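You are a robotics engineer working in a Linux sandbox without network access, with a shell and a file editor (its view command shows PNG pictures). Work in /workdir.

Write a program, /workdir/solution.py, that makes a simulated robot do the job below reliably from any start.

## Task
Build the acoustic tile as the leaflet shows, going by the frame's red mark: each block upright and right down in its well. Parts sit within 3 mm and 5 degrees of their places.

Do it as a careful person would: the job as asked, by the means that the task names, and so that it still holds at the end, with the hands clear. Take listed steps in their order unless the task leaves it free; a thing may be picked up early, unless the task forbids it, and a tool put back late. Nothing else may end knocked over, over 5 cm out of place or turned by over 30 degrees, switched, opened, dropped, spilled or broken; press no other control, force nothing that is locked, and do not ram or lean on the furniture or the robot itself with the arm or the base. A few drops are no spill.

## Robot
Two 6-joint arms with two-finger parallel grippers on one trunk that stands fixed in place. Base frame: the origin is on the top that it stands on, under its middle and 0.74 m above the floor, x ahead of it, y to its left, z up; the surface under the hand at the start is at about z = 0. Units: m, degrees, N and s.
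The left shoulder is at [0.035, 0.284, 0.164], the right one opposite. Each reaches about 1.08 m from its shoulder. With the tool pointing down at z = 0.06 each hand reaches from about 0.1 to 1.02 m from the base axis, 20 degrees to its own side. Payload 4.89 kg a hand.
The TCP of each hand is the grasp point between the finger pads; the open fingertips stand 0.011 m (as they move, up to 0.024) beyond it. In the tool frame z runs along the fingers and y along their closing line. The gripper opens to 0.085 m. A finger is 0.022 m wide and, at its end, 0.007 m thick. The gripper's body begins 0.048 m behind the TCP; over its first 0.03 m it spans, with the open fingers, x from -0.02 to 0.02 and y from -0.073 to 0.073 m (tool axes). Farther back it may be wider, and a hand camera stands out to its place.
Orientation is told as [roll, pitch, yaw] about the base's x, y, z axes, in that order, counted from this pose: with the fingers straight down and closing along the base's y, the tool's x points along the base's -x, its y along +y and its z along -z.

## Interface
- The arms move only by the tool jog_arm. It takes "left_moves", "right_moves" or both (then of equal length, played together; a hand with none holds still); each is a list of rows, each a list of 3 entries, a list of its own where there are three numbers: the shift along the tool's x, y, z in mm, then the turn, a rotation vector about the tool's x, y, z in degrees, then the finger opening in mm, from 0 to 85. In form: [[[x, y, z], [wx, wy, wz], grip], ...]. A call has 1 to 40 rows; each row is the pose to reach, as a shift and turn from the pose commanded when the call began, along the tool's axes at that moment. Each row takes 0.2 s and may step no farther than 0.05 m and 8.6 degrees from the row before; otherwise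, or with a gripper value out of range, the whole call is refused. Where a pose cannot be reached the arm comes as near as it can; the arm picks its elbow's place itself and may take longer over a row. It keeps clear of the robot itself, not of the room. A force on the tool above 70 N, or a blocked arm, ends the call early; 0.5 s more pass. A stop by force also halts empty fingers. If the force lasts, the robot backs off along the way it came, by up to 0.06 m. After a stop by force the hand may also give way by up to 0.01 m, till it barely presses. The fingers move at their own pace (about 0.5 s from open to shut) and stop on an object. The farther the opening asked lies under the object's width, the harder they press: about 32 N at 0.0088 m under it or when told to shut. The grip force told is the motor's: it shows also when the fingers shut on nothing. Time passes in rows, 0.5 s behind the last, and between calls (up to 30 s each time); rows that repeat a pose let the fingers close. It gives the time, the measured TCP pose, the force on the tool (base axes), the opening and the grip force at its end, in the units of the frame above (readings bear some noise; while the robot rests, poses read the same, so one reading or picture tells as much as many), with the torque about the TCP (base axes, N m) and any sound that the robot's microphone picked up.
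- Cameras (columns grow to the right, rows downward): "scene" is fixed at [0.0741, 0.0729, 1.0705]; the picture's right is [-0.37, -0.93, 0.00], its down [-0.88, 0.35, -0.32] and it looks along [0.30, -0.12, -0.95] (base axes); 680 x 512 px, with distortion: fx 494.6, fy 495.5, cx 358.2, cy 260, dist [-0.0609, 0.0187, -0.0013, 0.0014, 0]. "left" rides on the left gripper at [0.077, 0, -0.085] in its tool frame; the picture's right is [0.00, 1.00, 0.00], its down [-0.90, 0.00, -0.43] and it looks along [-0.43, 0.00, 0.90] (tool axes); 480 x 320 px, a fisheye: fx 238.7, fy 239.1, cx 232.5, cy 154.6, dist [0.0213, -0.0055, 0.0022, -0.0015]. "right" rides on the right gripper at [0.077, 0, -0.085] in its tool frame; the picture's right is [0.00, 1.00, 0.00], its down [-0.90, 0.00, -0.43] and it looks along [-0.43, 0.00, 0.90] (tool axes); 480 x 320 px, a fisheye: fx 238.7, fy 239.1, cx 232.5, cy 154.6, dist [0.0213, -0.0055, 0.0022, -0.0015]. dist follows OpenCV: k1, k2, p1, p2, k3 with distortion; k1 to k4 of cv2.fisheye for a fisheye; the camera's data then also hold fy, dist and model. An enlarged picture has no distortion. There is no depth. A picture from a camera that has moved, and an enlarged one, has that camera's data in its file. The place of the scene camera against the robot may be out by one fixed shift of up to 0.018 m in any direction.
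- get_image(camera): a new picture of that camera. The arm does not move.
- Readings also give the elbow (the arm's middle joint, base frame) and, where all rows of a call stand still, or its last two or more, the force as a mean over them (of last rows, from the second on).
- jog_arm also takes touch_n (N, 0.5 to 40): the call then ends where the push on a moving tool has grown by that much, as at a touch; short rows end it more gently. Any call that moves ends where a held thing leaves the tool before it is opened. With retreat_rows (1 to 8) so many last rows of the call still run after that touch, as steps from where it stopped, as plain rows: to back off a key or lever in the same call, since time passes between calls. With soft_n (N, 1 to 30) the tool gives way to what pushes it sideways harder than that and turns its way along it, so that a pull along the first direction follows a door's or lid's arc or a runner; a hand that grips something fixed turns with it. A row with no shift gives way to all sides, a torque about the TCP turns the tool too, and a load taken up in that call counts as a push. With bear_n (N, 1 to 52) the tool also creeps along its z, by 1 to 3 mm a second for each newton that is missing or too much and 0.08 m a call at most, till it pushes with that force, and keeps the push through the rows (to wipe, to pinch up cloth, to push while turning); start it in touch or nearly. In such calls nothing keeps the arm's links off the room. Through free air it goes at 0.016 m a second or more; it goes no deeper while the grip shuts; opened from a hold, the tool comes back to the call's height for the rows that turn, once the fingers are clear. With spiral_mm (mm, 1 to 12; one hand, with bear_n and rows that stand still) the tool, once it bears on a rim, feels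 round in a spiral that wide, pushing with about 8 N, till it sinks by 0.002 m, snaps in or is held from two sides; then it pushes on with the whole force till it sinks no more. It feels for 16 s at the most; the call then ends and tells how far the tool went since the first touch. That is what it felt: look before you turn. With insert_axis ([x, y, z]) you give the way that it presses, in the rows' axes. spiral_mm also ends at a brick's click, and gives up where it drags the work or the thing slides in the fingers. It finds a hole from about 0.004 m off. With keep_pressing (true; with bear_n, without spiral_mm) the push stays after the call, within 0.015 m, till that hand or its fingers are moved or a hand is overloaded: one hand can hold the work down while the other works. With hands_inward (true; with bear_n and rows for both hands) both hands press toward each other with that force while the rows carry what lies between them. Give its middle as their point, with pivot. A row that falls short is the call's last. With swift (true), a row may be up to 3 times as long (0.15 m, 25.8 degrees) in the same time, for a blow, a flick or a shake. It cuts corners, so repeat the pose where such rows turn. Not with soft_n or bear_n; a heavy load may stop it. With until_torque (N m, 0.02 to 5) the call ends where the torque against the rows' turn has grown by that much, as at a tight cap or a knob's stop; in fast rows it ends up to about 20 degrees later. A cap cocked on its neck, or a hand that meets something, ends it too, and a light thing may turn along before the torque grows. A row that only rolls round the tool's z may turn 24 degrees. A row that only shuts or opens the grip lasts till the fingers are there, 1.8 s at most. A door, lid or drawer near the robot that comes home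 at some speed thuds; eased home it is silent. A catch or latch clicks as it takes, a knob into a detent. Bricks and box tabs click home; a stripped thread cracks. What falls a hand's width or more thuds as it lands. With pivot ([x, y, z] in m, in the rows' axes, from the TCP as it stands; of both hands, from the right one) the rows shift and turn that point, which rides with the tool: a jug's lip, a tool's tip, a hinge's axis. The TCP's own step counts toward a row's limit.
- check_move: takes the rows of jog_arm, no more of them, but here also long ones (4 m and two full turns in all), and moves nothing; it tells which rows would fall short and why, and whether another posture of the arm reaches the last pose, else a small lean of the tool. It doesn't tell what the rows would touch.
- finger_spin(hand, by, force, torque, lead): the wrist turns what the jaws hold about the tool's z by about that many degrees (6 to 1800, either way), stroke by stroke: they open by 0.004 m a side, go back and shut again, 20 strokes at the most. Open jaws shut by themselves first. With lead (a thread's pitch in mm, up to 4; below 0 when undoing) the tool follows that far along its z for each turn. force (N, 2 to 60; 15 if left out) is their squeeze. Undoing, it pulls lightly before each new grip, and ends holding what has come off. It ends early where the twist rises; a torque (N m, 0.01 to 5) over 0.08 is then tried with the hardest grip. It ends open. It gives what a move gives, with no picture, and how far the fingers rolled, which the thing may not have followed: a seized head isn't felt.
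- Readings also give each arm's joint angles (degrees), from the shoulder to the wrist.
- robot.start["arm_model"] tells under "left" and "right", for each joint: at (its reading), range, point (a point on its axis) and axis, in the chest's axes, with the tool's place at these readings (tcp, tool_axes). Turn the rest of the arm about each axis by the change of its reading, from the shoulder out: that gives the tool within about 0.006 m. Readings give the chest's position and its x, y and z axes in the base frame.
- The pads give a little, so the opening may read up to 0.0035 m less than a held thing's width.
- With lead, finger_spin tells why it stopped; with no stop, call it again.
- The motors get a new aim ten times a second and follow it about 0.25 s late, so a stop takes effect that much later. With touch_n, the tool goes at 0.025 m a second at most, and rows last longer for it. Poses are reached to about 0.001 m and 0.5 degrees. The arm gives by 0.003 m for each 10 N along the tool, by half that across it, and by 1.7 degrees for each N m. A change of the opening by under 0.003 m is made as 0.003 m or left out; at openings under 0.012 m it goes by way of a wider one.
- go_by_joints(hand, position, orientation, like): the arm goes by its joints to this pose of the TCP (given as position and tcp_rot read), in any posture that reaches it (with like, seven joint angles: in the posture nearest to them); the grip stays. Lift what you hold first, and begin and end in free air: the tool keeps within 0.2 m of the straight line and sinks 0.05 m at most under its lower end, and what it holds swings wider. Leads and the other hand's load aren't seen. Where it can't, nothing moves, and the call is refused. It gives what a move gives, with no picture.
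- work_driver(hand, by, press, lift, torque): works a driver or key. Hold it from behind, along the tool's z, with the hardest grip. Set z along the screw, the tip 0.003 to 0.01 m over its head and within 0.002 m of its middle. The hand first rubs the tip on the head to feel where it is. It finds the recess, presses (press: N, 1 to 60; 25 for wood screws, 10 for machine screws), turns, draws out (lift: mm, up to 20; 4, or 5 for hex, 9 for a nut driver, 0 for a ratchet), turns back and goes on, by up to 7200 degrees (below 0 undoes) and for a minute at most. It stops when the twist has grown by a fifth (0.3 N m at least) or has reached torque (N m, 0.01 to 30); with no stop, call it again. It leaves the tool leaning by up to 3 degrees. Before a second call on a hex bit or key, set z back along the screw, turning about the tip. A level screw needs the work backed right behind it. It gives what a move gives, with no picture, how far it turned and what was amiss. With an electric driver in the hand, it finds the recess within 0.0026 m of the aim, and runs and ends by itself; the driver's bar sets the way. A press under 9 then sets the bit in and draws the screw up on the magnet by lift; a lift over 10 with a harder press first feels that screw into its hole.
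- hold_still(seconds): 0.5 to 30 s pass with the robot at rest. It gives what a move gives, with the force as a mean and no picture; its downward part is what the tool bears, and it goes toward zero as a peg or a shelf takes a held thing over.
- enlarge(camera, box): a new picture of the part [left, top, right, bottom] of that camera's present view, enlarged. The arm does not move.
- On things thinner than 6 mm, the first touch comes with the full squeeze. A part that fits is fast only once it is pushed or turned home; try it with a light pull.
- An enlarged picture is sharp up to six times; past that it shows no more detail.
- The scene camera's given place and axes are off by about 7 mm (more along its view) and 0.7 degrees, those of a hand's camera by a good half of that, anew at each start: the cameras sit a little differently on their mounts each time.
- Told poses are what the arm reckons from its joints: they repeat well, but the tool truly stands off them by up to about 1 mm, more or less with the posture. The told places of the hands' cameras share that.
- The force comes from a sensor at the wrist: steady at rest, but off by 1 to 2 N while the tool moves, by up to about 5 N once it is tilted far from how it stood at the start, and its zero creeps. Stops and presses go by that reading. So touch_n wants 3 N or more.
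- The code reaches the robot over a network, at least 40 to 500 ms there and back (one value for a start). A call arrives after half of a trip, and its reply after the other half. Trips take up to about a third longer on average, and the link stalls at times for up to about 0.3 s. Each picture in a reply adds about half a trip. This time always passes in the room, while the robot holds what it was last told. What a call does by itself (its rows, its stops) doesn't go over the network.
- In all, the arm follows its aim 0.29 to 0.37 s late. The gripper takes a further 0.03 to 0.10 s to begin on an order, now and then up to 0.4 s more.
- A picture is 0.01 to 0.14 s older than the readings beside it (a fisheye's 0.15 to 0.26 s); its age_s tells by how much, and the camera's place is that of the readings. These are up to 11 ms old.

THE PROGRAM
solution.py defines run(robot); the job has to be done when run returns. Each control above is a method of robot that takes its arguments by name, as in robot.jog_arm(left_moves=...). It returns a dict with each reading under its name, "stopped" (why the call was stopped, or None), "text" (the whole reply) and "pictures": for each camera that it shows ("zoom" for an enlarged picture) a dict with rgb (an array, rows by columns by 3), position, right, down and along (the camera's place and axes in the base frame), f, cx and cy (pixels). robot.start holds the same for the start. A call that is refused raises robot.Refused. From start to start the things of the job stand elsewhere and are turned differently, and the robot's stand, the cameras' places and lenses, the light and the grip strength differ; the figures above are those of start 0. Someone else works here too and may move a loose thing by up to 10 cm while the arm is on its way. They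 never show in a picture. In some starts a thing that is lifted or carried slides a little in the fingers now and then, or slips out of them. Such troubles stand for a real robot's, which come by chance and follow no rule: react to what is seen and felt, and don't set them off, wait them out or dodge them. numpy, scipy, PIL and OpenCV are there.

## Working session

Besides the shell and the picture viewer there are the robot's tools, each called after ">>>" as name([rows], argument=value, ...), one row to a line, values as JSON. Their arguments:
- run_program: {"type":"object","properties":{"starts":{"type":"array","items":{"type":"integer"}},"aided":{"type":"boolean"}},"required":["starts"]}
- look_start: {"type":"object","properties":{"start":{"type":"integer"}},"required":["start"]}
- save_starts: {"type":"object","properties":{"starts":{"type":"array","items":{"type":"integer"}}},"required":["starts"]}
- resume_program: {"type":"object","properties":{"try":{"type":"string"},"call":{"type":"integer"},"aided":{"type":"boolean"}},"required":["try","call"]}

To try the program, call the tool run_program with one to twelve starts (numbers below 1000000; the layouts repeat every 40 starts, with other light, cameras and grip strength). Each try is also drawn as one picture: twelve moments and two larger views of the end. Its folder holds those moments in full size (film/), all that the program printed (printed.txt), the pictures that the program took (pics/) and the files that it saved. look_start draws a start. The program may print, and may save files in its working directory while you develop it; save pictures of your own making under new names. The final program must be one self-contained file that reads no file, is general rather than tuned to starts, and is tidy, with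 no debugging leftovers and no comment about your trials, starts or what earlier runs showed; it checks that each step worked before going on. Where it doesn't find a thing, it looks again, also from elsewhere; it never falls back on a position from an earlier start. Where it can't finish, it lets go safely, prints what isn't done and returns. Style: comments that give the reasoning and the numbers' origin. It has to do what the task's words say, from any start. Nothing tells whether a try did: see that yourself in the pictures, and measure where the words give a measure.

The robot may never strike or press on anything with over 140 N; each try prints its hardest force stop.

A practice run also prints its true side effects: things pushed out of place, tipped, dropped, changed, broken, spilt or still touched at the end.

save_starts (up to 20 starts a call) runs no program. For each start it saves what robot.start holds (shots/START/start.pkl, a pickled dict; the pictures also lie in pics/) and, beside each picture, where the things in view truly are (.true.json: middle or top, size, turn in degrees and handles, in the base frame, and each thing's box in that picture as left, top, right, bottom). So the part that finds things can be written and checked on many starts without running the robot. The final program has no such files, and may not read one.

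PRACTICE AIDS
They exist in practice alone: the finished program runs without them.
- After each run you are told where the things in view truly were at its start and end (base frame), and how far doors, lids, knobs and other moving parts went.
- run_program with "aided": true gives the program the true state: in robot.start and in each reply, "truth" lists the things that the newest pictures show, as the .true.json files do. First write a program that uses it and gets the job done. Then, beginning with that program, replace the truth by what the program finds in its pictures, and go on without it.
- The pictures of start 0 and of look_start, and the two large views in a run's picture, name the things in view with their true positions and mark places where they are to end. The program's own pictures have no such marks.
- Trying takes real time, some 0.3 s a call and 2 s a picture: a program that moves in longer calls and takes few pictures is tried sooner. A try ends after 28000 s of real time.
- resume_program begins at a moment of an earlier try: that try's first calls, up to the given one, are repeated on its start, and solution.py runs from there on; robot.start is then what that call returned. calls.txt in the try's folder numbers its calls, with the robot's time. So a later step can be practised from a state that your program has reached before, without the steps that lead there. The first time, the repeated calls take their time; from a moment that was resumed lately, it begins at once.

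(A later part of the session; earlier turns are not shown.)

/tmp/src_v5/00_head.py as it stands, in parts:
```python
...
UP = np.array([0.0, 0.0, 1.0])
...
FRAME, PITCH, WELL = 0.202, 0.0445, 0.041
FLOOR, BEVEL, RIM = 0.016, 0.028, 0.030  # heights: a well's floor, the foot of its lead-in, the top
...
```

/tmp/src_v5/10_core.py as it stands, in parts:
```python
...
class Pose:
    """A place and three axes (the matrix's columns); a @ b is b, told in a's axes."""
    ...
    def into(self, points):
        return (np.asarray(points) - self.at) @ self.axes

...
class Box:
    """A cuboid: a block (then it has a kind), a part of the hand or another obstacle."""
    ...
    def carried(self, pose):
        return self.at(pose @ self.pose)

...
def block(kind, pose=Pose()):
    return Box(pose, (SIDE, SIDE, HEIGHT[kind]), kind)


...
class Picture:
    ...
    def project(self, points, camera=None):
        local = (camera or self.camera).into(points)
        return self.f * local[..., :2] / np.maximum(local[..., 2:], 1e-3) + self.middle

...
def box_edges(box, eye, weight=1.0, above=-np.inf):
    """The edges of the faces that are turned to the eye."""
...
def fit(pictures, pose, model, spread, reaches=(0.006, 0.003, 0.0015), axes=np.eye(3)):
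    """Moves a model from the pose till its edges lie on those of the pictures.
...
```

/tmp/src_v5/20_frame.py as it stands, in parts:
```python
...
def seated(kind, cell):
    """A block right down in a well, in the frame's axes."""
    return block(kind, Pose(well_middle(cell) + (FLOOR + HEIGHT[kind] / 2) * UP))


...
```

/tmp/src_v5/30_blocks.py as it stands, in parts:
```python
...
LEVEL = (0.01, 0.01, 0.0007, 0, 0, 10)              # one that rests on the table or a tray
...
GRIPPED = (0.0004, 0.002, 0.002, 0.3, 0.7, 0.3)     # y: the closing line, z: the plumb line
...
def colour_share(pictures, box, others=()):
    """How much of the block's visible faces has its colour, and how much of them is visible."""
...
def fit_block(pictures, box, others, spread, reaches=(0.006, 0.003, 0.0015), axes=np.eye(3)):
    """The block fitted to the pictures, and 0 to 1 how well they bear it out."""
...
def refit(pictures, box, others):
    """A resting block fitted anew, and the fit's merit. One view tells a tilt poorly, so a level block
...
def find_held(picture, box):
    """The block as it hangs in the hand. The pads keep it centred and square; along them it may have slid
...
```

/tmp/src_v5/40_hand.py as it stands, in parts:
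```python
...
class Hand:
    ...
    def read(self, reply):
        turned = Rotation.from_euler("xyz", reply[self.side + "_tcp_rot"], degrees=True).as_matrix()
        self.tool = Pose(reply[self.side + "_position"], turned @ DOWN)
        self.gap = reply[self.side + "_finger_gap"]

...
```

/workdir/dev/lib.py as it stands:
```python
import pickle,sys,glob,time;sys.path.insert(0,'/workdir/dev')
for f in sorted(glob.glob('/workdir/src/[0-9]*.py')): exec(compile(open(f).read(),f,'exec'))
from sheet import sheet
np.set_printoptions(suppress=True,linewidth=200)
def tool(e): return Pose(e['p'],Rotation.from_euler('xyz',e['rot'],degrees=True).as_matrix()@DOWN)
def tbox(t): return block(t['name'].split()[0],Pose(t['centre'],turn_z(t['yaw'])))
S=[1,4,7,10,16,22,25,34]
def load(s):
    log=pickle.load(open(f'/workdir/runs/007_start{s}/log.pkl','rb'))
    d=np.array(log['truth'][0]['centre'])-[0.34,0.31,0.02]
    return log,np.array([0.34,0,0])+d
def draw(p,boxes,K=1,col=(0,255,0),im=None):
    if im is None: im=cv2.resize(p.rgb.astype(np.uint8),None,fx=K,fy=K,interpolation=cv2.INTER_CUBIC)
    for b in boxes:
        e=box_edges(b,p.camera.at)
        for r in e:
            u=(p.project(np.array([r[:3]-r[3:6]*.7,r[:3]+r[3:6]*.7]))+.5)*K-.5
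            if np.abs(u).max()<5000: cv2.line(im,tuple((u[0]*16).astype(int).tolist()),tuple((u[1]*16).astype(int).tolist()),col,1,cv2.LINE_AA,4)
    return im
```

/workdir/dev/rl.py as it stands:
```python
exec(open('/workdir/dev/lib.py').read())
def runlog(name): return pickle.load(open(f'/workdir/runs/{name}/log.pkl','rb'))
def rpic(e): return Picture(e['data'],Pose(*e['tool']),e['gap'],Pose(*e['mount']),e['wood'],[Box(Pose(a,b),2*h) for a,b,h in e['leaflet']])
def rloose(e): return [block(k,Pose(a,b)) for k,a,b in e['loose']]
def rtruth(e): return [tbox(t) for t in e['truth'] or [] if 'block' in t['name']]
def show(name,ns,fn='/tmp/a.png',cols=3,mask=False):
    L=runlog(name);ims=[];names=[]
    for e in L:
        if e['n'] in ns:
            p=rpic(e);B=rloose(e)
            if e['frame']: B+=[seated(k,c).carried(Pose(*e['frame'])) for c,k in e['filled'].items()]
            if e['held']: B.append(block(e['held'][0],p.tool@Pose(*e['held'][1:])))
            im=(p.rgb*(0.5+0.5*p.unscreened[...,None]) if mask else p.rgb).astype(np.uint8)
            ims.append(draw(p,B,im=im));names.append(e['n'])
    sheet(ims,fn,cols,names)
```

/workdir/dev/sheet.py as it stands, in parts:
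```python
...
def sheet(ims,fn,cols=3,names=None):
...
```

```bash
cd /workdir && sed -n 1,32p runs/015_start30/dbg.txt | cut -c1-200; echo; grep -n -A14 '#105\]' runs/015_start34/dbg.txt | cut -c1-200; sed -n 28,48p runs/015_start34/dbg.txt | cut -c1-200; python3 dev/odd.py 015_start34 015_start35 015_start36 015_start37 015_start38 015_start7| cut -c1-170 | grep -v 'check:' | grep -v 'SOUND\|\[\] \[\]$' | tail -n +16
```

```text
[   6.3 #4] check: every row is in reach
[   9.8 #6] find_frame [340.8, 2.1, 0.0] -0.1
[  28.4 #18] calibrated left [-0.1, -0.1, 0.4] [188. 162. 120.] frame [340.6, 0.3, 0.0] -0.2
[  51.7 #31] calibrated right [-0.9, 3.3, -3.5] [201. 168. 126.] frame [339.4, -0.1, 0.0] 0.1
[  57.1 #34] survey 16 missing [] cr bl or br br or bl cr or br cr bl bl cr br or clutter 1
[  57.1 #35] plan  1.4s right cream@[261.8, -391.2, 17.9] tilt0.0 yaw-5 cost 4.2 tilt 10 yaw -5 open 56 held [-0.0, 0.0, 26.4]
[  73.4 #42]   picked 0.04
[  78.0 #45]   held moved [-2.0, 0.8, -5.9] turn 12.4 merit 0.95 in tool [-1.3, 0.8, 22.8] ERR[2.9, 0.6, 3.9] truetilt 3
[  78.0 #45]   frame [339.2, 0.5, -0.4] 0.2 share 0.96 seen 27
[  83.3 #48]   held moved [-2.2, 0.2, 4.8] turn 0.7 merit 0.84 in tool [-3.5, 1.0, 27.6] ERR[4.6, 0.5, -1.6] truetilt 15
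[  90.1 #53]   lowered [0.3, -0.9, 2.9] 0.3 [0.7, 0.2, 1.0] 0.04
[  93.3 #56]   let go; None cream@[261.8, -391.2, 20.0] tilt0.0 yaw0 filled 0 loose 16  
[  93.3 #57] plan  2.5s right cream@[255.5, -392.4, 20.0] tilt0.0 yaw1 cost 4.2 tilt 10 yaw 1 open 56 held [0.0, 0.0, 26.4]
[ 109.1 #64]   picked 0.04
[ 113.7 #67]   held moved [-3.6, 1.1, -2.2] turn 12.3 merit 1.00 in tool [-4.6, 1.1, 27.7] ERR[5.1, 1.1, -0.5] truetilt 3
[ 113.7 #67]   frame [339.5, 0.5, -0.4] 0.2 share 1.00 seen 27
[ 117.4 #70]   held moved [-0.1, 0.1, 0.9] turn 0.4 merit 0.84 in tool [-4.7, 1.2, 28.7] ERR[4.8, 1.2, -2.1] truetilt 15
[ 117.4 #70]   frame [339.1, 0.7, -0.3] 0.1 share 1.00 seen 20
[ 124.4 #74]   lowered [0.3, 0.2, 6.8] 0.6 [0.0, -0.3, -0.8] 0.04
[ 127.6 #77]   let go; (0, 0)  filled 0 loose 15 MISSING ['cream']
[ 127.6 #77] SEARCH ['cream'] [ 0.27258484 -0.06620838  0.03790869]
[ 131.1 #80]   discover 1 0.2s [] []
[ 135.8 #83]   discover 2 2.3s ['cream@[269.9, -67.6, 35.3] tilt22.6 yaw180 ERR[-0.1, -0.6, -2.7] truetilt 25'] []
[ 135.8 #83] SEARCHED, missing []
[ 135.8 #84] plan  1.3s right cream@[269.9, -67.6, 35.3] tilt22.6 yaw180 cost 3.9 tilt 22 yaw -0 open 56 held [-0.0, 0.0, 26.1]
[ 154.5 #91]   picked 0.04
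[ 157.9 #94]   held moved [0.6, 1.0, -0.2] turn 0.3 merit 0.79 in tool [0.5, 1.0, 25.2] ERR[-0.3, 0.8, -1.7] truetilt 1
[ 157.9 #94]   frame [339.2, 0.5, -0.8] 0.1 share 1.00 seen 34
[ 163.9 #97]   lowered [0.2, -0.2, -1.2] 0.5 [0.6, 0.3, 1.4] 0.04
[ 167.1 #100]   let go; (0, 0)  filled 1 loose 15  
[ 173.8 #102] plan  1.4s left cream@[339.6, 311.4, 17.8] tilt0.0 yaw5 cost 4.9 tilt 0 yaw 5 open 49 held [0.0, 0.0, 24.6]
[ 187.8 #109]   picked 0.04

[ 171.2 #99]   lowered [0.1, 0.0, -1.0] 0.3 [0.2, -0.1, 1.4] 0.0399
[ 174.2 #102]   let go; (1, 3)  filled 1 loose 15  
[ 174.2 #103] plan  1.9s left cream@[212.8, 339.6, 18.1] tilt0.0 yaw0 cost 6.2 tilt 22 yaw 0 open 56 held [0.0, -0.0, 29.0]
[ 189.6 #110]   picked 0.0399
[ 194.2 #113]   held moved [-3.0, -0.3, 0.4] turn 6.9 merit 1.00 in tool [-2.9, -0.3, 29.5] ERR[1.8, -0.3, -3.1] truetilt 0
[ 194.2 #113]   frame [289.5, -50.6, -0.1] 0.2 share 1.00 seen 77
[ 197.4 #116]   held moved [0.2, -0.0, 0.0] turn 0.2 merit 1.00 in tool [-2.7, -0.3, 29.5] ERR[1.6, -0.7, -2.9] truetilt 7
[ 197.4 #116]   frame [289.3, -50.6, 0.0] 0.2 share 0.99 seen 86
[ 206.7 #122]   lowered [0.5, -0.5, 4.3] 0.2 [0.7, -0.4, 1.1] 0.0399
[ 209.6 #125]   let go; (2, 2)  filled 1 loose 14 MISSING ['cream']
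[ 209.6 #125] SEARCH ['cream'] [ 0.31199583 -0.02876011  0.03527229]
[ 212.8 #128]   discover 1 0.8s [] []
[ 217.8 #131]   discover 2 3.2s ['cream@[310.9, -30.0, 36.8] tilt21.8 yaw178 ERR[-0.1, -2.0, -0.2] truetilt 23'] []
[ 217.8 #131] SEARCHED, missing []
[ 217.8 #132] plan  0.8s left cream@[310.9, -30.0, 36.8] tilt21.8 yaw178 cost 3.8 tilt 11 yaw -1 open 56 held [0.0, 0.0, 26.4]
[ 235.5 #139]   picked 0.0403
[ 238.6 #142]   held moved [-0.3, 0.1, -1.7] turn 0.2 merit 0.89 in tool [0.3, 0.1, 25.7] ERR[0.0, -0.5, 0.7] truetilt 2
[ 238.6 #142]   frame [290.0, -51.5, 0.2] 0.1 share 0.98 seen 107
[ 246.4 #147]   lowered [0.1, -0.2, 1.4] 0.3 [0.0, 0.6, 0.4] 0.0403
[ 249.4 #150]   let go; (2, 2)  filled 2 loose 14  
[ 255.7 #152] plan  0.8s right cream@[290.2, -283.1, 19.1] tilt0.0 yaw7 cost 6.6 tilt 10 yaw 7 open 49 held [-0.0, 0.0, 26.4]
[ 292.9 #176]   discover 2 0.5s ['cream@[183.6, -252.7, 19.4] tilt0.0 yaw42 ERR[0.6, -2.7, -5.6] truetilt 17'] []
[ 316.3 #187]   held moved [0.8, -0.8, 1.2] turn 0.0 merit 1.00 in tool [1.4, -0.8, 25.9] ERR[-3.1, -0.8, -1.3] truetilt 11
[ 325.3 #193]   let go; None cream@[290.8, -282.7, 20.0] tilt0.0 yaw-90 filled 2 loose 14
[ 458.4 #278] FORCED SLIP at [346.2, 69.6, 165.7] orange
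[ 459.3 #279]   SLIPPED [359.2, 15.9, 164.6]
[ 459.3 #279] SEARCH ['orange'] [0.3592 0.0159 0.1646]
[ 460.8 #282]   discover 1 0.4s ['orange@[341.4, 92.1, 26.9] tilt0.0 yaw1 ERR[-0.6, -1.9, 1.9] truetilt 0'] []
[ 466.2 #285]   GONE ['brown@[367.9, 179.3, 47.8] tilt0.0 yaw2']
[ 466.2 #285]   PICK FAILED 0.0561
[ 466.2 #285] SEARCH ['brown'] [0.36793077 0.17931509 0.04775871]
[ 470.9 #288]   discover 1 0.5s ['brown@[367.5, 179.4, 48.6] tilt0.0 yaw3 ERR[0.5, -0.6, -1.4] truetilt 0'] []
[ 551.2 #339] FORCED SLIP at [296.5, -345.5, 185.0] blue
[ 552.1 #340]   SLIPPED [314.5, -275.3, 184.2]
[ 552.1 #340] SEARCH ['blue'] [ 0.3145 -0.2753  0.1842]
[ 553.7 #343]   discover 1 0.5s ['blue@[292.5, -371.4, 37.7] tilt0.0 yaw-0 ERR[-0.5, -1.4, -2.3] truetilt 0'] []
[ 565.7 #351] STOP stopped in row 3 (right hand): the held thing left the tool; the commanded pose is now the measured one [0.3676, -0.282, 0.1052] [0.7, 0.1, -0.6] 0.029
[ 566.6 #352]   SLIPPED [367.6, -282.0, 105.2]
[ 566.6 #352]   PICK FAILED 0.029
[ 566.6 #352] SEARCH ['blue'] [ 0.3676 -0.282   0.1052]
[ 568.8 #355]   discover 1 0.5s ['blue@[368.3, -275.5, 37.7] tilt0.0 yaw10 ERR[-0.7, 0.5, -2.3] truetilt 0'] []
[ 663.1 #414]   GONE ['brown@[384.2, 324.5, 48.7] tilt0.0 yaw53']
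[ 663.1 #414]   PICK FAILED 0.0561
[ 663.1 #414] SEARCH ['brown'] [0.38421572 0.3244612  0.04867401]
[ 667.6 #417]   discover 1 0.5s ['brown@[383.6, 324.3, 48.4] tilt0.0 yaw53 ERR[0.6, -0.7, -1.6] truetilt 0'] []
[ 673.2 #420]   GONE ['brown@[367.0, 180.1, 50.0] tilt0.0 yaw4']
[ 673.2 #420]   PICK FAILED 0.0561
[ 673.2 #420] SEARCH ['brown'] [0.36702715 0.18013755 0.05000803]
[ 677.9 #423]   discover 1 0.4s ['brown@[367.3, 179.5, 48.7] tilt0.0 yaw3 ERR[0.3, -0.5, -1.3] truetilt 0'] []
[ 809.2 #510] FORCED SLIP at [326.4, -165.7, 215.0] brown
[ 810.1 #511]   SLIPPED [314.3, -91.4, 213.5]
[ 810.1 #511] SEARCH ['brown'] [ 0.3143 -0.0914  0.2135]
[ 812.5 #514]   discover 1 0.6s ['brown@[327.5, -186.9, 45.6] tilt0.0 yaw0 ERR[-1.5, 0.1, 0.6] truetilt 0'] []
== 015_start35
[  69.2 #37]   GONE ['orange@[341.0, -402.6, 27.7] tilt0.0 yaw4']
[  69.2 #37]   PICK FAILED 0.0561
[  69.2 #37] SEARCH ['orange'] [ 0.34104398 -0.40262342  0.02769384]
[  72.6 #40]   discover 1 0.3s ['orange@[340.4, -389.6, 27.8] tilt0.0 yaw4 ERR[0.4, 0.4, -2.2] truetilt 0'] []
[ 133.1 #71]   held moved [-0.1, 0.2, 4.9] turn 0.5 merit 1.00 in tool [0.7, 0.2, 30.9] ERR[-0.6, 0.9, 0.5] truetilt 1
[ 173.2 #90] FORCED SLIP at [278.7, -264.6, 163.1] cream
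[ 174.4 #91]   SLIPPED [280.5, -192.9, 162.3]
[ 174.4 #91] SEARCH ['cream'] [ 0.2805 -0.1929  0.1623]
[ 177.1 #94]   discover 1 0.6s ['cream@[266.3, -300.6, 18.3] tilt0.0 yaw0 ERR[0.3, -0.6, -1.7] truetilt 0'] []
[ 333.5 #179] FORCED SLIP at [273.9, 22.5, 134.5] orange
[ 334.7 #180]   SLIPPED [274.0, 22.7, 135.1]
[ 334.7 #180] SEARCH ['orange'] [0.274  0.0227 0.1351]
[ 337.1 #183]   discover 1 0.1s [] [(0, 2)]
[ 458.7 #250] FORCED SLIP at [340.3, -309.6, 186.0] blue
[ 459.9 #251]   SLIPPED [354.7, -257.0, 186.0]
[ 459.9 #251] SEARCH ['blue'] [ 0.3547 -0.257   0.186 ]
[ 461.9 #254]   discover 1 0.5s ['blue@[340.2, -309.4, 38.3] tilt0.0 yaw-0 ERR[0.2, -0.4, -1.7] truetilt 0'] []
[ 614.6 #336] FORCED SLIP at [411.9, 108.8, 215.4] brown
[ 615.8 #337]   SLIPPED [408.0, 38.9, 215.2]
[ 615.8 #337] SEARCH ['brown'] [0.408  0.0389 0.2152]
[ 618.3 #340]   discover 1 0.6s ['brown@[411.5, 140.6, 46.0] tilt0.0 yaw3 ERR[-1.5, -0.4, 1.0] truetilt 0'] []
== 015_start36
[  72.5 #45]   held moved [-3.9, 0.1, -4.2] turn 15.8 merit 1.00 in tool [-3.5, 0.1, 24.4] ERR[5.3, -0.3, 1.2] truetilt 3
[  77.4 #48]   held moved [4.8, -0.0, 4.0] turn 19.1 merit 1.00 in tool [1.2, 0.0, 28.4] ERR[-0.5, 0.1, -1.1] truetilt 19
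[ 113.9 #69] FORCED SLIP at [339.5, 310.8, 160.0] cream
[ 114.8 #70]   SLIPPED [333.9, 258.2, 159.7]
[ 114.8 #70] SEARCH ['cream'] [0.3339 0.2582 0.1597]
[ 121.2 #76]   discover 2 0.4s ['cream@[339.7, 311.0, 18.2] tilt0.0 yaw3 ERR[-0.3, -0.0, -1.8] truetilt 0'] []
[ 258.1 #161] FORCED SLIP at [332.2, -261.6, 177.1] orange
[ 259.1 #162]   SLIPPED [327.5, -187.7, 176.8]
[ 259.1 #162] SEARCH ['orange'] [ 0.3275 -0.1877  0.1768]
[ 265.2 #168]   discover 2 1.8s ['orange@[334.2, -311.5, 98.5] tilt0.8 yaw3 ERR[0.2, -0.5, -1.5] truetilt 0'] []
[ 457.7 #291] FORCED SLIP at [272.5, -22.1, 187.0] blue
[ 458.6 #292]   SLIPPED [272.2, -22.7, 188.2]
[ 458.6 #292] SEARCH ['blue'] [ 0.2722 -0.0227  0.1882]
[ 460.2 #295]   discover 1 0.2s [] [(0, 1)]
[ 475.8 #306] FORCED SLIP at [416.8, -309.9, 205.8] brown
[ 476.8 #307]   SLIPPED [395.4, -257.8, 205.8]
[ 476.8 #307] SEARCH ['brown'] [ 0.3954 -0.2578  0.2058]
[ 478.7 #310]   discover 1 0.5s ['brown@[418.0, -310.8, 47.2] tilt0.0 yaw6 ERR[0.0, -0.8, -2.8] truetilt 0'] []
== 015_start37
[  81.0 #45] FORCED SLIP at [272.1, -178.7, 162.3] cream
[  82.0 #46]   SLIPPED [274.0, -106.0, 162.0]
[  82.0 #46] SEARCH ['cream'] [ 0.274 -0.106  0.162]
[  84.3 #49]   discover 1 0.2s ['cream@[266.4, -266.9, 18.1] tilt0.0 yaw-1 ERR[-0.6, -0.9, -1.9] truetilt 180'] []
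[ 236.7 #132] FORCED SLIP at [361.0, -17.1, 152.6] orange
[ 237.7 #133]   SLIPPED [361.9, -17.3, 115.0]
[ 237.7 #133] SEARCH ['orange'] [ 0.3619 -0.0173  0.115 ]
[ 245.0 #139]   discover 2 1.5s ['orange@[321.5, -2.2, 51.7] tilt52.0 yaw160 ERR[-1.5, -0.2, -0.3] truetilt 129'] []
[ 420.9 #237] FORCED SLIP at [360.7, 197.4, 197.0] blue
[ 422.0 #238]   SLIPPED [335.2, 125.4, 197.8]
[ 422.0 #238] SEARCH ['blue'] [0.3352 0.1254 0.1978]
[ 428.8 #244]   discover 2 2.0s ['blue@[369.2, 290.8, 23.0] tilt90.0 yaw4 ERR[-0.8, -0.2, -2.0] truetilt 90'] []
[ 537.9 #303]   let go; None blue@[262.4, 278.6, 40.0] tilt0.0 yaw-0 filled 11 loose 5
[ 618.5 #353] FORCED SLIP at [296.5, 169.7, 205.9] brown
[ 619.5 #354]   SLIPPED [270.5, 116.1, 206.4]
[ 619.5 #354] SEARCH ['brown'] [0.2705 0.1161 0.2064]
[ 621.8 #357]   discover 1 0.5s ['brown@[308.7, 199.6, 46.0] tilt0.0 yaw-2 ERR[-1.3, -1.4, 1.0] truetilt 0'] []
== 015_start38
[  76.1 #45] FORCED SLIP at [268.1, -127.3, 160.5] cream
[  77.1 #46]   SLIPPED [269.6, -55.3, 160.0]
[  77.1 #46] SEARCH ['cream'] [ 0.2696 -0.0553  0.16  ]
[  78.8 #49]   discover 1 0.3s ['cream@[267.2, -207.2, 18.0] tilt0.0 yaw5 ERR[0.2, 0.8, -2.0] truetilt 180'] []
[ 228.2 #135] FORCED SLIP at [362.4, 34.4, 153.3] orange
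[ 229.2 #136]   SLIPPED [362.4, 34.5, 115.6]
[ 229.2 #136] SEARCH ['orange'] [0.3624 0.0345 0.1156]
[ 277.2 #162]   discover 2 1.9s ['orange@[240.1, -170.6, 31.7] tilt0.6 yaw10 ERR[-22.9, -41.6, 1.7] truetilt 0'] []
[ 297.3 #173]   held moved [-0.0, 1.2, 1.0] turn 0.2 merit 1.00 in tool [-1.1, 1.2, 21.8] ERR[99.6, 164.9, 66.2] truetilt 0
[ 311.3 #182]   GONE ['blue@[339.7, -208.9, 38.8] tilt0.0 yaw-0']
[ 311.3 #182]   PICK FAILED 0.056
[ 311.3 #182] SEARCH ['blue'] [ 0.33966372 -0.20892582  0.03878011]
[ 314.1 #185]   discover 1 0.5s ['blue@[326.3, -118.2, 38.5] tilt0.0 yaw0 ERR[-0.7, 1.8, -1.5] truetilt 0'] []
[ 421.1 #250]   held moved [-0.0, 0.3, 21.3] turn 0.6 merit 1.00 in tool [0.3, 0.3, 50.8] ERR[22.0, -163.8, 64.8] truetilt 0
[ 429.2 #254]   lowered [-0.1, 0.2, 3.1] 0.2 [-0.5, 0.9, 1.6] 0.04
[ 444.5 #265] STOP stopped in row 3 (left hand): the held thing left the tool; the commanded pose is now the measured one [0.4167, 0.4102, 0.1063] [-0.6, 0.9, -0.2] 0.029
[ 445.5 #266]   SLIPPED [416.7, 410.2, 106.3]
[ 445.5 #266]   PICK FAILED 0.0292
[ 445.5 #266] SEARCH ['blue'] [0.4167 0.4102 0.1063]
[ 447.9 #269]   discover 1 0.5s ['blue@[416.6, 408.4, 37.6] tilt0.0 yaw3 ERR[-0.4, 0.4, -2.4] truetilt 0'] []
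[ 468.6 #280] FORCED SLIP at [317.2, 123.1, 187.0] blue
[ 469.6 #281]   SLIPPED [317.7, 122.6, 186.8]
[ 469.6 #281] SEARCH ['blue'] [0.3177 0.1226 0.1868]
[ 473.7 #284]   discover 1 0.2s [] [(1, 2)]
[ 519.4 #312] STOP stopped in row 3 (right hand): the held thing left the tool; the commanded pose is now the measured one [0.4158, -0.129, 0.106] [0.4, 0.2, -1.2] 0.0288
[ 520.4 #313]   SLIPPED [415.8, -129.0, 106.0]
[ 520.4 #313]   PICK FAILED 0.0288
[ 520.4 #313] SEARCH ['blue'] [ 0.4158 -0.129   0.106 ]
[ 522.7 #316]   discover 1 0.5s ['blue@[417.9, -126.5, 37.7] tilt0.0 yaw7 ERR[-0.1, 2.5, -2.3] truetilt 0'] []
[ 550.6 #331]   lowered [0.4, 0.4, 6.9] 0.1 [-0.2, 0.7, 0.6] 0.04
[ 571.4 #345] FORCED SLIP at [324.3, 16.8, 205.4] brown
[ 572.4 #346]   SLIPPED [316.1, 33.3, 196.2]
[ 572.4 #346] SEARCH ['brown'] [0.3161 0.0333 0.1962]
[ 579.0 #352]   discover 2 0.6s ['brown@[355.3, -118.0, 23.2] tilt90.0 yaw124 ERR[0.3, -1.0, -4.8] truetilt 93'] []
[ 660.8 #400]   held moved [-0.1, 0.5, 2.7] turn 0.1 merit 1.00 in tool [-0.1, 0.5, 42.7] ERR[-0.7, 0.4, -0.1] truetilt 0
[ 706.9 #417]   PICK FAILED 0.056
[ 706.9 #417] SEARCH ['brown'] [ 0.35531517 -0.11795133  0.02320828]
[ 712.0 #420]   discover 1 0.3s ['brown@[356.3, -116.7, 22.9] tilt90.0 yaw124 ERR[1.3, 0.3, -5.1] truetilt 93'] []
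[ 744.7 #431]   held moved [4.3, -0.2, -11.3] turn 4.4 merit 0.92 in tool [6.4, -0.2, 13.2] ERR[-0.4, 5.5, 1.5] truetilt 5
[ 752.6 #436]   lowered [-0.1, 0.6, 4.3] 0.2 [-0.8, 0.6, 1.2] 0.04
[ 756.2 #439]   let go; None brown@[339.5, -207.8, 50.0] tilt0.0 yaw-91 filled 15 loose 1
== 015_start7
[ 167.5 #81] FORCED SLIP at [318.2, 292.0, 162.3] cream
[ 168.8 #82]   SLIPPED [337.9, 218.3, 161.7]
[ 168.8 #82] SEARCH ['cream'] [0.3379 0.2183 0.1617]
[ 173.8 #85]   discover 1 0.2s ['cream@[303.6, 371.4, 23.0] tilt90.0 yaw17 ERR[-0.4, 0.4, -2.0] truetilt 90'] []
[ 218.9 #108] plan  0.7s None
[ 218.9 #109] plan ASIDE 0.2s left blue@[345.4, 331.1, 38.9] tilt0.0 yaw-7 cost 3.9 tilt 0 yaw -7 open 56 held [0.0, 0.0, 29.6]
[ 252.6 #125]   let go; None blue@[340.4, -131.2, 40.0] tilt0.0 yaw-0 filled 3 loose 13
[ 289.1 #144]   let go; None cream@[340.0, 409.3, 25.0] tilt90.0 yaw-0 filled 3 loose 13
[ 327.6 #163]   let go; None cream@[340.7, 328.7, 25.0] tilt90.0 yaw-135 filled 3 loose 13
[ 365.7 #181]   let go; None cream@[262.6, 489.7, 20.0] tilt0.0 yaw-90 filled 3 loose 13
[ 425.3 #209]   held moved [0.1, -0.2, 0.7] turn 0.2 merit 1.00 in tool [0.2, -0.2, 20.3] ERR[143.9, -163.9, 65.5] truetilt 0
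[ 459.6 #228] FORCED SLIP at [264.5, 329.7, 89.5] orange
[ 460.8 #229]   SLIPPED [265.0, 329.6, 150.7]
[ 460.8 #229] SEARCH ['orange'] [0.265  0.3296 0.1507]
[ 464.0 #232]   discover 1 0.2s ['orange@[261.5, 329.4, 27.7] tilt0.0 yaw-1 ERR[0.5, -0.6, -2.3] truetilt 0'] []
[ 598.9 #298]   held moved [0.1, 0.1, 0.4] turn 0.2 merit 1.00 in tool [-0.6, 0.1, 42.3] ERR[-54.9, -243.4, 85.4] truetilt 0
[ 639.6 #316] FORCED SLIP at [408.1, 33.3, 156.7] blue
[ 640.9 #317]   SLIPPED [408.4, 33.7, 157.1]
[ 640.9 #317] SEARCH ['blue'] [0.4084 0.0337 0.1571]
[ 643.6 #320]   discover 1 0.5s [] [(3, 0)]
[ 733.9 #369]   held moved [-0.1, -0.9, -0.0] turn 0.1 merit 1.00 in tool [0.1, -0.9, 39.5] ERR[-97.3, 241.7, 107.2] truetilt 0
[ 809.4 #406] FORCED SLIP at [417.8, 329.9, 198.8] brown
[ 810.7 #407]   SLIPPED [417.6, 312.3, 215.2]
[ 810.7 #407] SEARCH ['brown'] [0.4176 0.3123 0.2152]
[ 813.4 #410]   discover 1 0.4s ['brown@[418.0, 329.5, 48.6] tilt0.0 yaw4 ERR[-0.0, -0.5, -1.4] truetilt 0'] []
```

```bash
cd /workdir && cat > /tmp/t.py <<'EOF'
exec(open('/workdir/dev/rl.py').read())
ims=[];names=[]
for n,k in [('015_start30',45),('015_start30',67),('015_start34',113),('015_start36',45),('015_start34',187),('015_start38',431)]:
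    e=[e for e in runlog(n) if e['n']==k][0]; p=rpic(e)
    box=block(e['held'][0],p.tool@Pose(*e['held'][1:]))
    f=find_held(p,box)
    across = p.tool.axes[:, 1]; axes = np.column_stack([np.cross(across, UP), across, UP])
    g,m=fit_block([p],box,[],GRIPPED,axes=axes)
    print(n,k,'tilt',round(p.tool.tilt),'gripped merit',round(m,2),fit([p],g.pose,lambda pose,q:(box_edges(block(box.kind),pose.into(q.camera.at)),[]),(1e-4,1e-4,0,0,0,0),(0.0015,))[1:],colour_share([p],g),((g.pose.at-box.pose.at)*1000).round(1), 'found', fit([p],f.pose,lambda pose,q:(box_edges(block(box.kind),pose.into(q.camera.at)),[]),(1e-4,1e-4,0,0,0,0),(0.0015,))[1:])
    K=3
    im=cv2.resize(p.rgb.astype(np.uint8),None,fx=K,fy=K,interpolation=cv2.INTER_CUBIC)
    c=(p.project(box.pose.at)*K).astype(int); raw=im.copy()
    im=draw(p,[g],K,(0,255,0),im); im=draw(p,[f],K,(255,0,0),im)
    s=np.s_[max(c[1]-240,0):max(c[1]-240,0)+480,c[0]-240:c[0]+240]
    ims+= [raw[s],im[s]]; names+=[f'{n[4:]} {k}']*2
sheet(ims,'/tmp/a.png',4,names)
EOF
python3 /tmp/t.py
```

```text
015_start30 45 tilt 13 gripped merit 0.58 (np.float64(0.5789473684210527), 19) (np.float32(0.9965792), 1.0) [-0.   0.9 -0.1] found (np.float64(0.9473684210526315), 19)
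015_start30 67 tilt 13 gripped merit 0.74 (np.float64(0.7368421052631579), 19) (np.float32(0.9969367), 1.0) [-0.1  0.9 -0.9] found (np.float64(1.0), 19)
015_start34 113 tilt 22 gripped merit 0.84 (np.float64(0.8947368421052632), 19) (np.float32(0.6795795), 1.0) [ 0.2 -0.3  1. ] found (np.float64(1.0), 19)
015_start36 45 tilt 14 gripped merit 0.63 (np.float64(0.631578947368421), 19) (np.float32(0.9832358), 1.0) [0.1 0.1 0.2] found (np.float64(1.0), 12)
015_start34 187 tilt 27 gripped merit 1.0 (np.float64(1.0), 19) (np.float32(0.9619106), 1.0) [-1.3 -0.8 -0.7] found (np.float64(1.0), 19)
015_start38 431 tilt 45 gripped merit 0.69 (np.float64(0.6875), 16) (np.float32(0.9983582), 1.0) [ 1.2  0.2 -1. ] found (np.float64(0.9230769230769231), 13)
```

View /tmp/a.png

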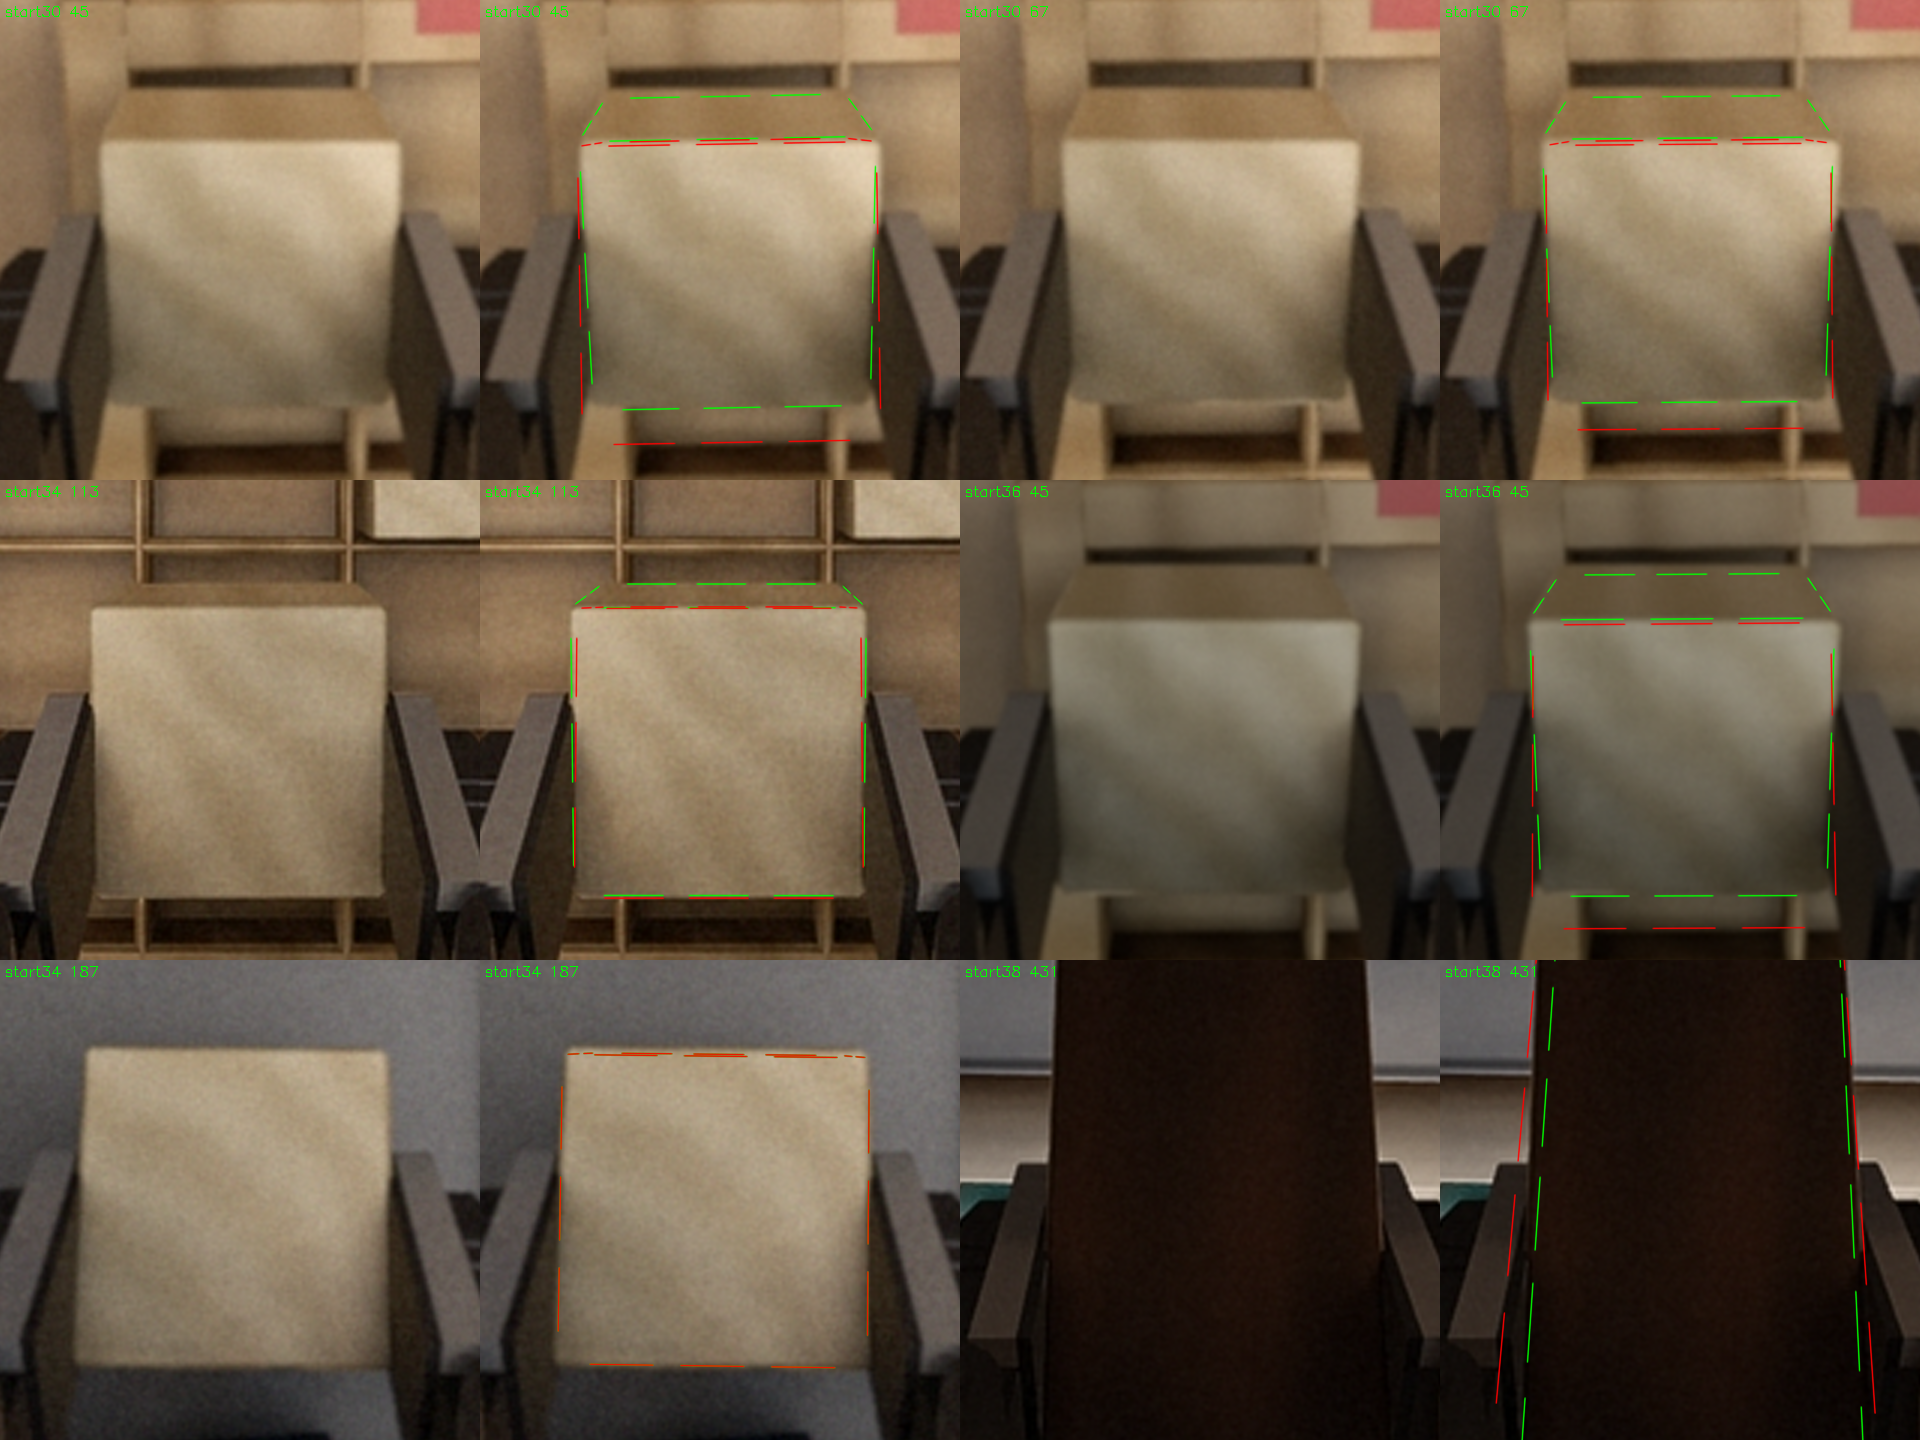

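```bash
cd /workdir && cat dev/t22.py; cat dev/state.py; nproc; python3 - <<'EOF'
import pickle
L=pickle.load(open('/workdir/runs/015_start30/log.pkl','rb'))
print([ (e['n'],round(e['gap'],3),bool(e['held'])) for e in L[:30]])
print(L[12]['truth'][0])
EOF
```

```text
# margins of every visual check on logged runs
exec(open('/workdir/dev/rl.py').read())
import os,re,collections
R=collections.defaultdict(list)
for d in sorted(sum([glob.glob(f'/workdir/runs/{a}*') for a in sys.argv[1:]],[])):
    name=os.path.basename(d);L=runlog(name);cnt=collections.Counter()
    for i,e in enumerate(L):
        if not e['frame'] or not e['truth']: continue
        F=Pose(*e['frame']);fb=Box(F@Pose(RIM/2*UP),(FRAME,FRAME,RIM));tr=[t for t in e['truth'] if 'block' in t['name']]
        T=rtruth(e);tool_=Pose(*e['tool'])
        if e['n'] in (21,34) and i<10:
            p=rpic(e);cl=[b for b in find_clutter(p) if b.distance(F.at)>FRAME/2 and b.half[:2].min()>0.04]
            G=find_blocks([p],HEIGHT,p.tool.at,0.25,[Box(F@Pose(FLOOR/2*UP),(FRAME,FRAME,FLOOR))]+cl)
            for g in G:
                dd=min(np.linalg.norm(t.pose.at-g.pose.at) for t in T if t.kind==g.kind)
                if dd>0.006: print('FALSE',name,e['n'],g.kind,g.pose.at.round(3))
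                else: R['survey',g.kind].append((fit_block([p],g,[o for o in G if o is not g],LEVEL,(0.0015,))[1],name,e['n']))
            for t in T:
                if abs(t.pose.at[1]-p.tool.at[1])<0.2 and not any(np.linalg.norm(t.pose.at-g.pose.at)<0.006 for g in G): print('MISS',name,e['n'],t.kind,t.pose.at.round(3))
            continue
        if i<10 or not T: continue
        k=int(np.argmin([np.linalg.norm(t.pose.at-tool_.at) for t in T]));t=T[k];dist=np.linalg.norm(t.pose.at-tool_.at)
        others=[o for o in T if o is not t]+[fb]
        if tr[k]['tilt']>3 and not e['held']: continue
        if e['held']:
            key='held';exp=block(e['held'][0],tool_@Pose(*e['held'][1:]))
        elif dist<0.05 and e['gap']>0.047 and np.abs(F.into(t.pose.at)[:2]).max()>0.1: key='grip'
        elif np.abs(F.into(t.pose.at)[:2]).max()<0.09 and tool_.at[2]<0.19 and L[i-1]['held']: key='letgo'
        elif abs(e['gap']-0.085)>0.01 and dist<0.16: key='hover'
        else: continue
        cnt[key,t.kind]+=1
        if cnt[key,t.kind]>(6 if t.kind=='cream' else 2): continue
        p=rpic(e)
        if key=='held':
            g=find_held(p,exp);m=fit_block([p],g,[],(1e-4,1e-4,0,0,0,0),(0.0015,))[1] if g else 0
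        elif key=='letgo':
            t=min([o for o in T if o.kind==L[i-1]['held'][0]],key=lambda o:np.linalg.norm(o.pose.at-tool_.at));others=[o for o in T if o is not t]+[fb]
            cell=min(CELLS,key=lambda c:np.linalg.norm(F.out(well_middle(c))[:2]-t.pose.at[:2]))
            m=fit_block([p],seated(t.kind,cell).carried(F),others,IN_WELL,(0.003,0.0015))[1]
            if t.kind=='cream':
                for c in CELLS:
                    s2=seated('cream',c).carried(F)
                    if not any(overlap(s2,o) for o in T) and max(abs(c[0]-cell[0]),abs(c[1]-cell[1]))==1:
                        f2,m2=fit_block([p],s2,T+[fb],IN_WELL,(0.003,0.0015));R['empty','cream'].append((-m2*(np.linalg.norm(f2.pose.at-s2.pose.at)<0.002),name,e['n']))
        else:
            if key=='hover' and colour_share([p],t,others)[1]<0.45: continue
            m=refit([p],t,others)[1]
        R[key,t.kind].append((m,name,e['n']))
for key in sorted(R):
    v=sorted(R[key]);print(key,len(v),'median %.2f'%v[len(v)//2][0],[(round(float(a),2),b[4:],c) for a,b,c in v[:4]])
exec(open('/workdir/dev/rl.py').read())
PAT=dict(zip(CELLS,[{'cr':'cream','bl':'blue','or':'orange','br':'brown'}[k] for k in 'cr bl or br br or bl cr or br cr bl bl cr br or'.split()]))
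class Fake:
    def __init__(s,st): s.start=st
def builder(name,n):
    L=runlog(name);i=int(np.argmin([abs(e['n']-n) for e in L]));e=L[i]
    B=Builder(Fake(pickle.load(open('/workdir/shots/0/start.pkl','rb'))));B.pattern=PAT;B.frame=Pose(*e['frame']);B.filled=dict(e['filled']);B.loose=rloose(e)
    B.leaflet=[Box(Pose(a,b),2*h) for a,b,h in e['leaflet']]
    for s in L[:16]:
        if abs(s['tool'][0][2]-0.3)<0.02 and abs(s['tool'][0][1]-B.frame.at[1])>0.25: B.fixtures+=[b for b in find_clutter(rpic(s)) if b.distance(B.frame.at)>FRAME/2 and b.half[:2].min()>0.04]
    B.spare_places=[b.pose.at*(1,1,0)+TRAY*UP for b in rloose([s for s in L if s['n']>34][0])]+list(B.frame.out(lattice((-0.06,0,0.06),(-0.142,0.142),[0])))+list(B.frame.out(lattice([-0.145],(-0.07,0.07),[0])))
    B.in_reach=lambda g:True
    return B,L,i
def bs(b): return f"{b.kind}@{(b.pose.at*1000).round().tolist()} tilt {b.pose.tilt:.0f}"
2
[(6, 0.085, False), (9, 0.085, False), (12, 0.085, False), (15, 0.085, False), (18, 0.085, False), (21, 0.085, False), (25, 0.085, False), (28, 0.085, False), (31, 0.085, False), (34, 0.085, False), (37, 0.056, False), (40, 0.056, False), (45, 0.04, True), (48, 0.04, True), (56, 0.052, False), (59, 0.056, False), (62, 0.056, False), (67, 0.04, True), (70, 0.04, True), (77, 0.052, False), (80, 0.085, False), (83, 0.085, False), (86, 0.056, False), (89, 0.056, False), (94, 0.04, True), (100, 0.052, False), (104, 0.049, False), (107, 0.049, False), (116, 0.085, False), (119, 0.056, False)]
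{'name': 'cream block', 'centre': [0.34, 0.31, 0.02], 'size': [0.04, 0.04, 0.03], 'yaw': -85.0, 'tilt': 0, 'foot_top_z': [0.005, 0.035]}
```

```bash
cd /workdir && cat > dev/t25.py <<'EOF'
# level vs tilted refit on truly level / truly tilted loose blocks near the hand
exec(open('/workdir/dev/rl.py').read())
import os
out=[]
for d in sorted(sum([glob.glob(f'/workdir/runs/{a}*') for a in sys.argv[1:]],[])):
    name=os.path.basename(d);L=runlog(name)
    for i,e in enumerate(L):
        if i<10 or e['held'] or not e['truth'] or abs(e['gap']-0.085)<0.01 or L[i-1]['held'] or not e['loose']: continue
        tool_=Pose(*e['tool']);B=rloose(e);b=min(B,key=lambda b:np.linalg.norm(tool_.into(b.pose.at)*(1,1,0.2)))
        if np.linalg.norm(tool_.into(b.pose.at)[:2])>0.04: continue
        tr=[t for t in e['truth'] if t['name'].startswith(b.kind)]
        if not tr: continue
        t=min(tr,key=lambda t:np.linalg.norm(t['centre']-b.pose.at))
        if np.linalg.norm(t['centre']-b.pose.at)>0.012: continue
        tt=t['tilt']%90;tt=min(tt,90-tt);bt=min(b.pose.tilt,90-b.pose.tilt)
        if tt==0 and b.kind!='cream' and i%4: continue
        F=Pose(*e['frame']);others=[o for o in B if o is not b]+[seated(k,c).carried(F) for c,k in e['filled'].items()]+[Box(F@Pose(RIM/2*UP),(FRAME,FRAME,RIM))]
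        p=rpic(e);g,m=refit([p],b,others);gt=min(g.pose.tilt,90-g.pose.tilt)
        out.append((name,e['n'],b.kind,tt,bt,gt,m))
        if abs(gt-tt)>1.5 or m<0.7:
            lv=fit_block([p],b,others,LEVEL);tl=fit_block([p],b,others,(0.003,)*3+(3,)*3)
            print(name,e['n'],b.kind,'dist %.0f'%(1000*np.linalg.norm(tool_.at-b.pose.at)),'true',t['tilt'],'before %.1f after %.1f merit %.2f'%(bt,gt,m),'level %.2f tilted %.2f'%(lv[1],tl[1]),((g.pose.at-t['centre'])*1000).round(1),flush=True)
print(len(out),'tilted truly',sum(o[3]>0 for o in out))
EOF
time python3 dev/t25.py 015
```

```text
015_start30 37 cream dist 122 true 0 before 0.0 after 4.9 merit 1.00 level 0.81 tilted 1.00 [ 0.2  0.2 -1.1]
015_start30 40 cream dist 28 true 0 before 4.9 after 3.1 merit 1.00 level 0.95 tilted 1.00 [ 0.2  1.  -1. ]
015_start30 59 cream dist 121 true 0 before 0.0 after 4.8 merit 1.00 level 0.80 tilted 1.00 [ 0.4  0.3 -0. ]
015_start30 62 cream dist 29 true 0 before 4.8 after 3.1 merit 0.95 level 1.00 tilted 0.95 [ 0.5  0.9 -1.1]
015_start30 86 cream dist 111 true 25 before 22.6 after 22.4 merit 0.88 level 0.79 tilted 0.88 [-0.  -0.5 -2.8]
015_start31 89 cream dist 123 true 0 before 0.0 after 5.8 merit 1.00 level 0.72 tilted 1.00 [ 1.1  0.1 -1.4]
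015_start31 443 blue dist 124 true 78 before 12.1 after 10.3 merit 0.79 level 0.95 tilted 0.79 [-1.6 -0.8 -1.6]
015_start31 446 blue dist 24 true 78 before 10.3 after 10.1 merit 1.00 level 1.00 tilted 1.00 [-0.9 -0.2  0. ]
015_start34 179 cream dist 129 true 17 before 0.0 after 0.0 merit 1.00 level 1.00 tilted 0.75 [ 1.9 -3.2 -5.6]
015_start34 182 cream dist 29 true 17 before 0.0 after 4.8 merit 1.00 level 0.74 tilted 1.00 [ 1.1 -1.8 -1.5]
015_start36 37 cream dist 122 true 0 before 0.0 after 5.5 merit 1.00 level 0.76 tilted 1.00 [ 0.5 -0.5 -1.1]
015_start36 40 cream dist 28 true 0 before 5.5 after 3.3 merit 1.00 level 0.89 tilted 1.00 [ 0.   0.1 -1.2]
015_start38 413 brown dist 212 true 93 before 0.0 after 0.0 merit 0.63 level 0.63 tilted 0.78 [-2.3  1.3 -4.5]
015_start38 423 brown dist 163 true 93 before 0.0 after 0.0 merit 0.85 level 0.85 tilted 0.89 [-1.4  1.2 -5.1]
015_start38 426 brown dist 23 true 93 before 0.0 after 0.0 merit 1.00 level 1.00 tilted 1.00 [-2.2  3.8 -4.4]
015_start7 184 cream dist 121 true 180 before 0.0 after 5.2 merit 1.00 level 0.81 tilted 1.00 [ 2.  -0.4 -0.7]
232 tilted truly 24
real	0m14.206s
user	0m13.608s
sys	0m0.744s
```

```bash
cd /workdir && cat > /tmp/t.py <<'EOF'
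exec(open('/workdir/dev/rl.py').read())
ims=[];names=[]
for n,k in [('015_start30',37),('015_start31',89),('015_start36',37),('015_start7',184),('015_start34',179),('015_start34',182)]:
    e=[e for e in runlog(n) if e['n']==k][0]; p=rpic(e);B=rloose(e);b=min(B,key=lambda b:np.linalg.norm(p.tool.into(b.pose.at)*(1,1,0.2)))
    others=[o for o in B if o is not b]
    g=fit_block([p],b,others,LEVEL)[0];f=fit_block([p],b,others,(0.003,)*3+(3,)*3)[0]
    K=5 if k!=182 else 3
    im=cv2.resize(p.rgb.astype(np.uint8),None,fx=K,fy=K,interpolation=cv2.INTER_CUBIC)
    c=(p.project(b.pose.at)*K).astype(int); raw=im.copy()
    im=draw(p,[g],K,(0,255,0),im); im=draw(p,[f],K,(255,0,0),im)
    s=np.s_[max(c[1]-240,0):max(c[1]-240,0)+480,c[0]-240:c[0]+240]
    ims+= [raw[s],im[s]]; names+=[f'{n[4:]} {k}']*2
sheet(ims,'/tmp/a.png',4,names)
EOF
python3 /tmp/t.py
```

```text
(no output)
```

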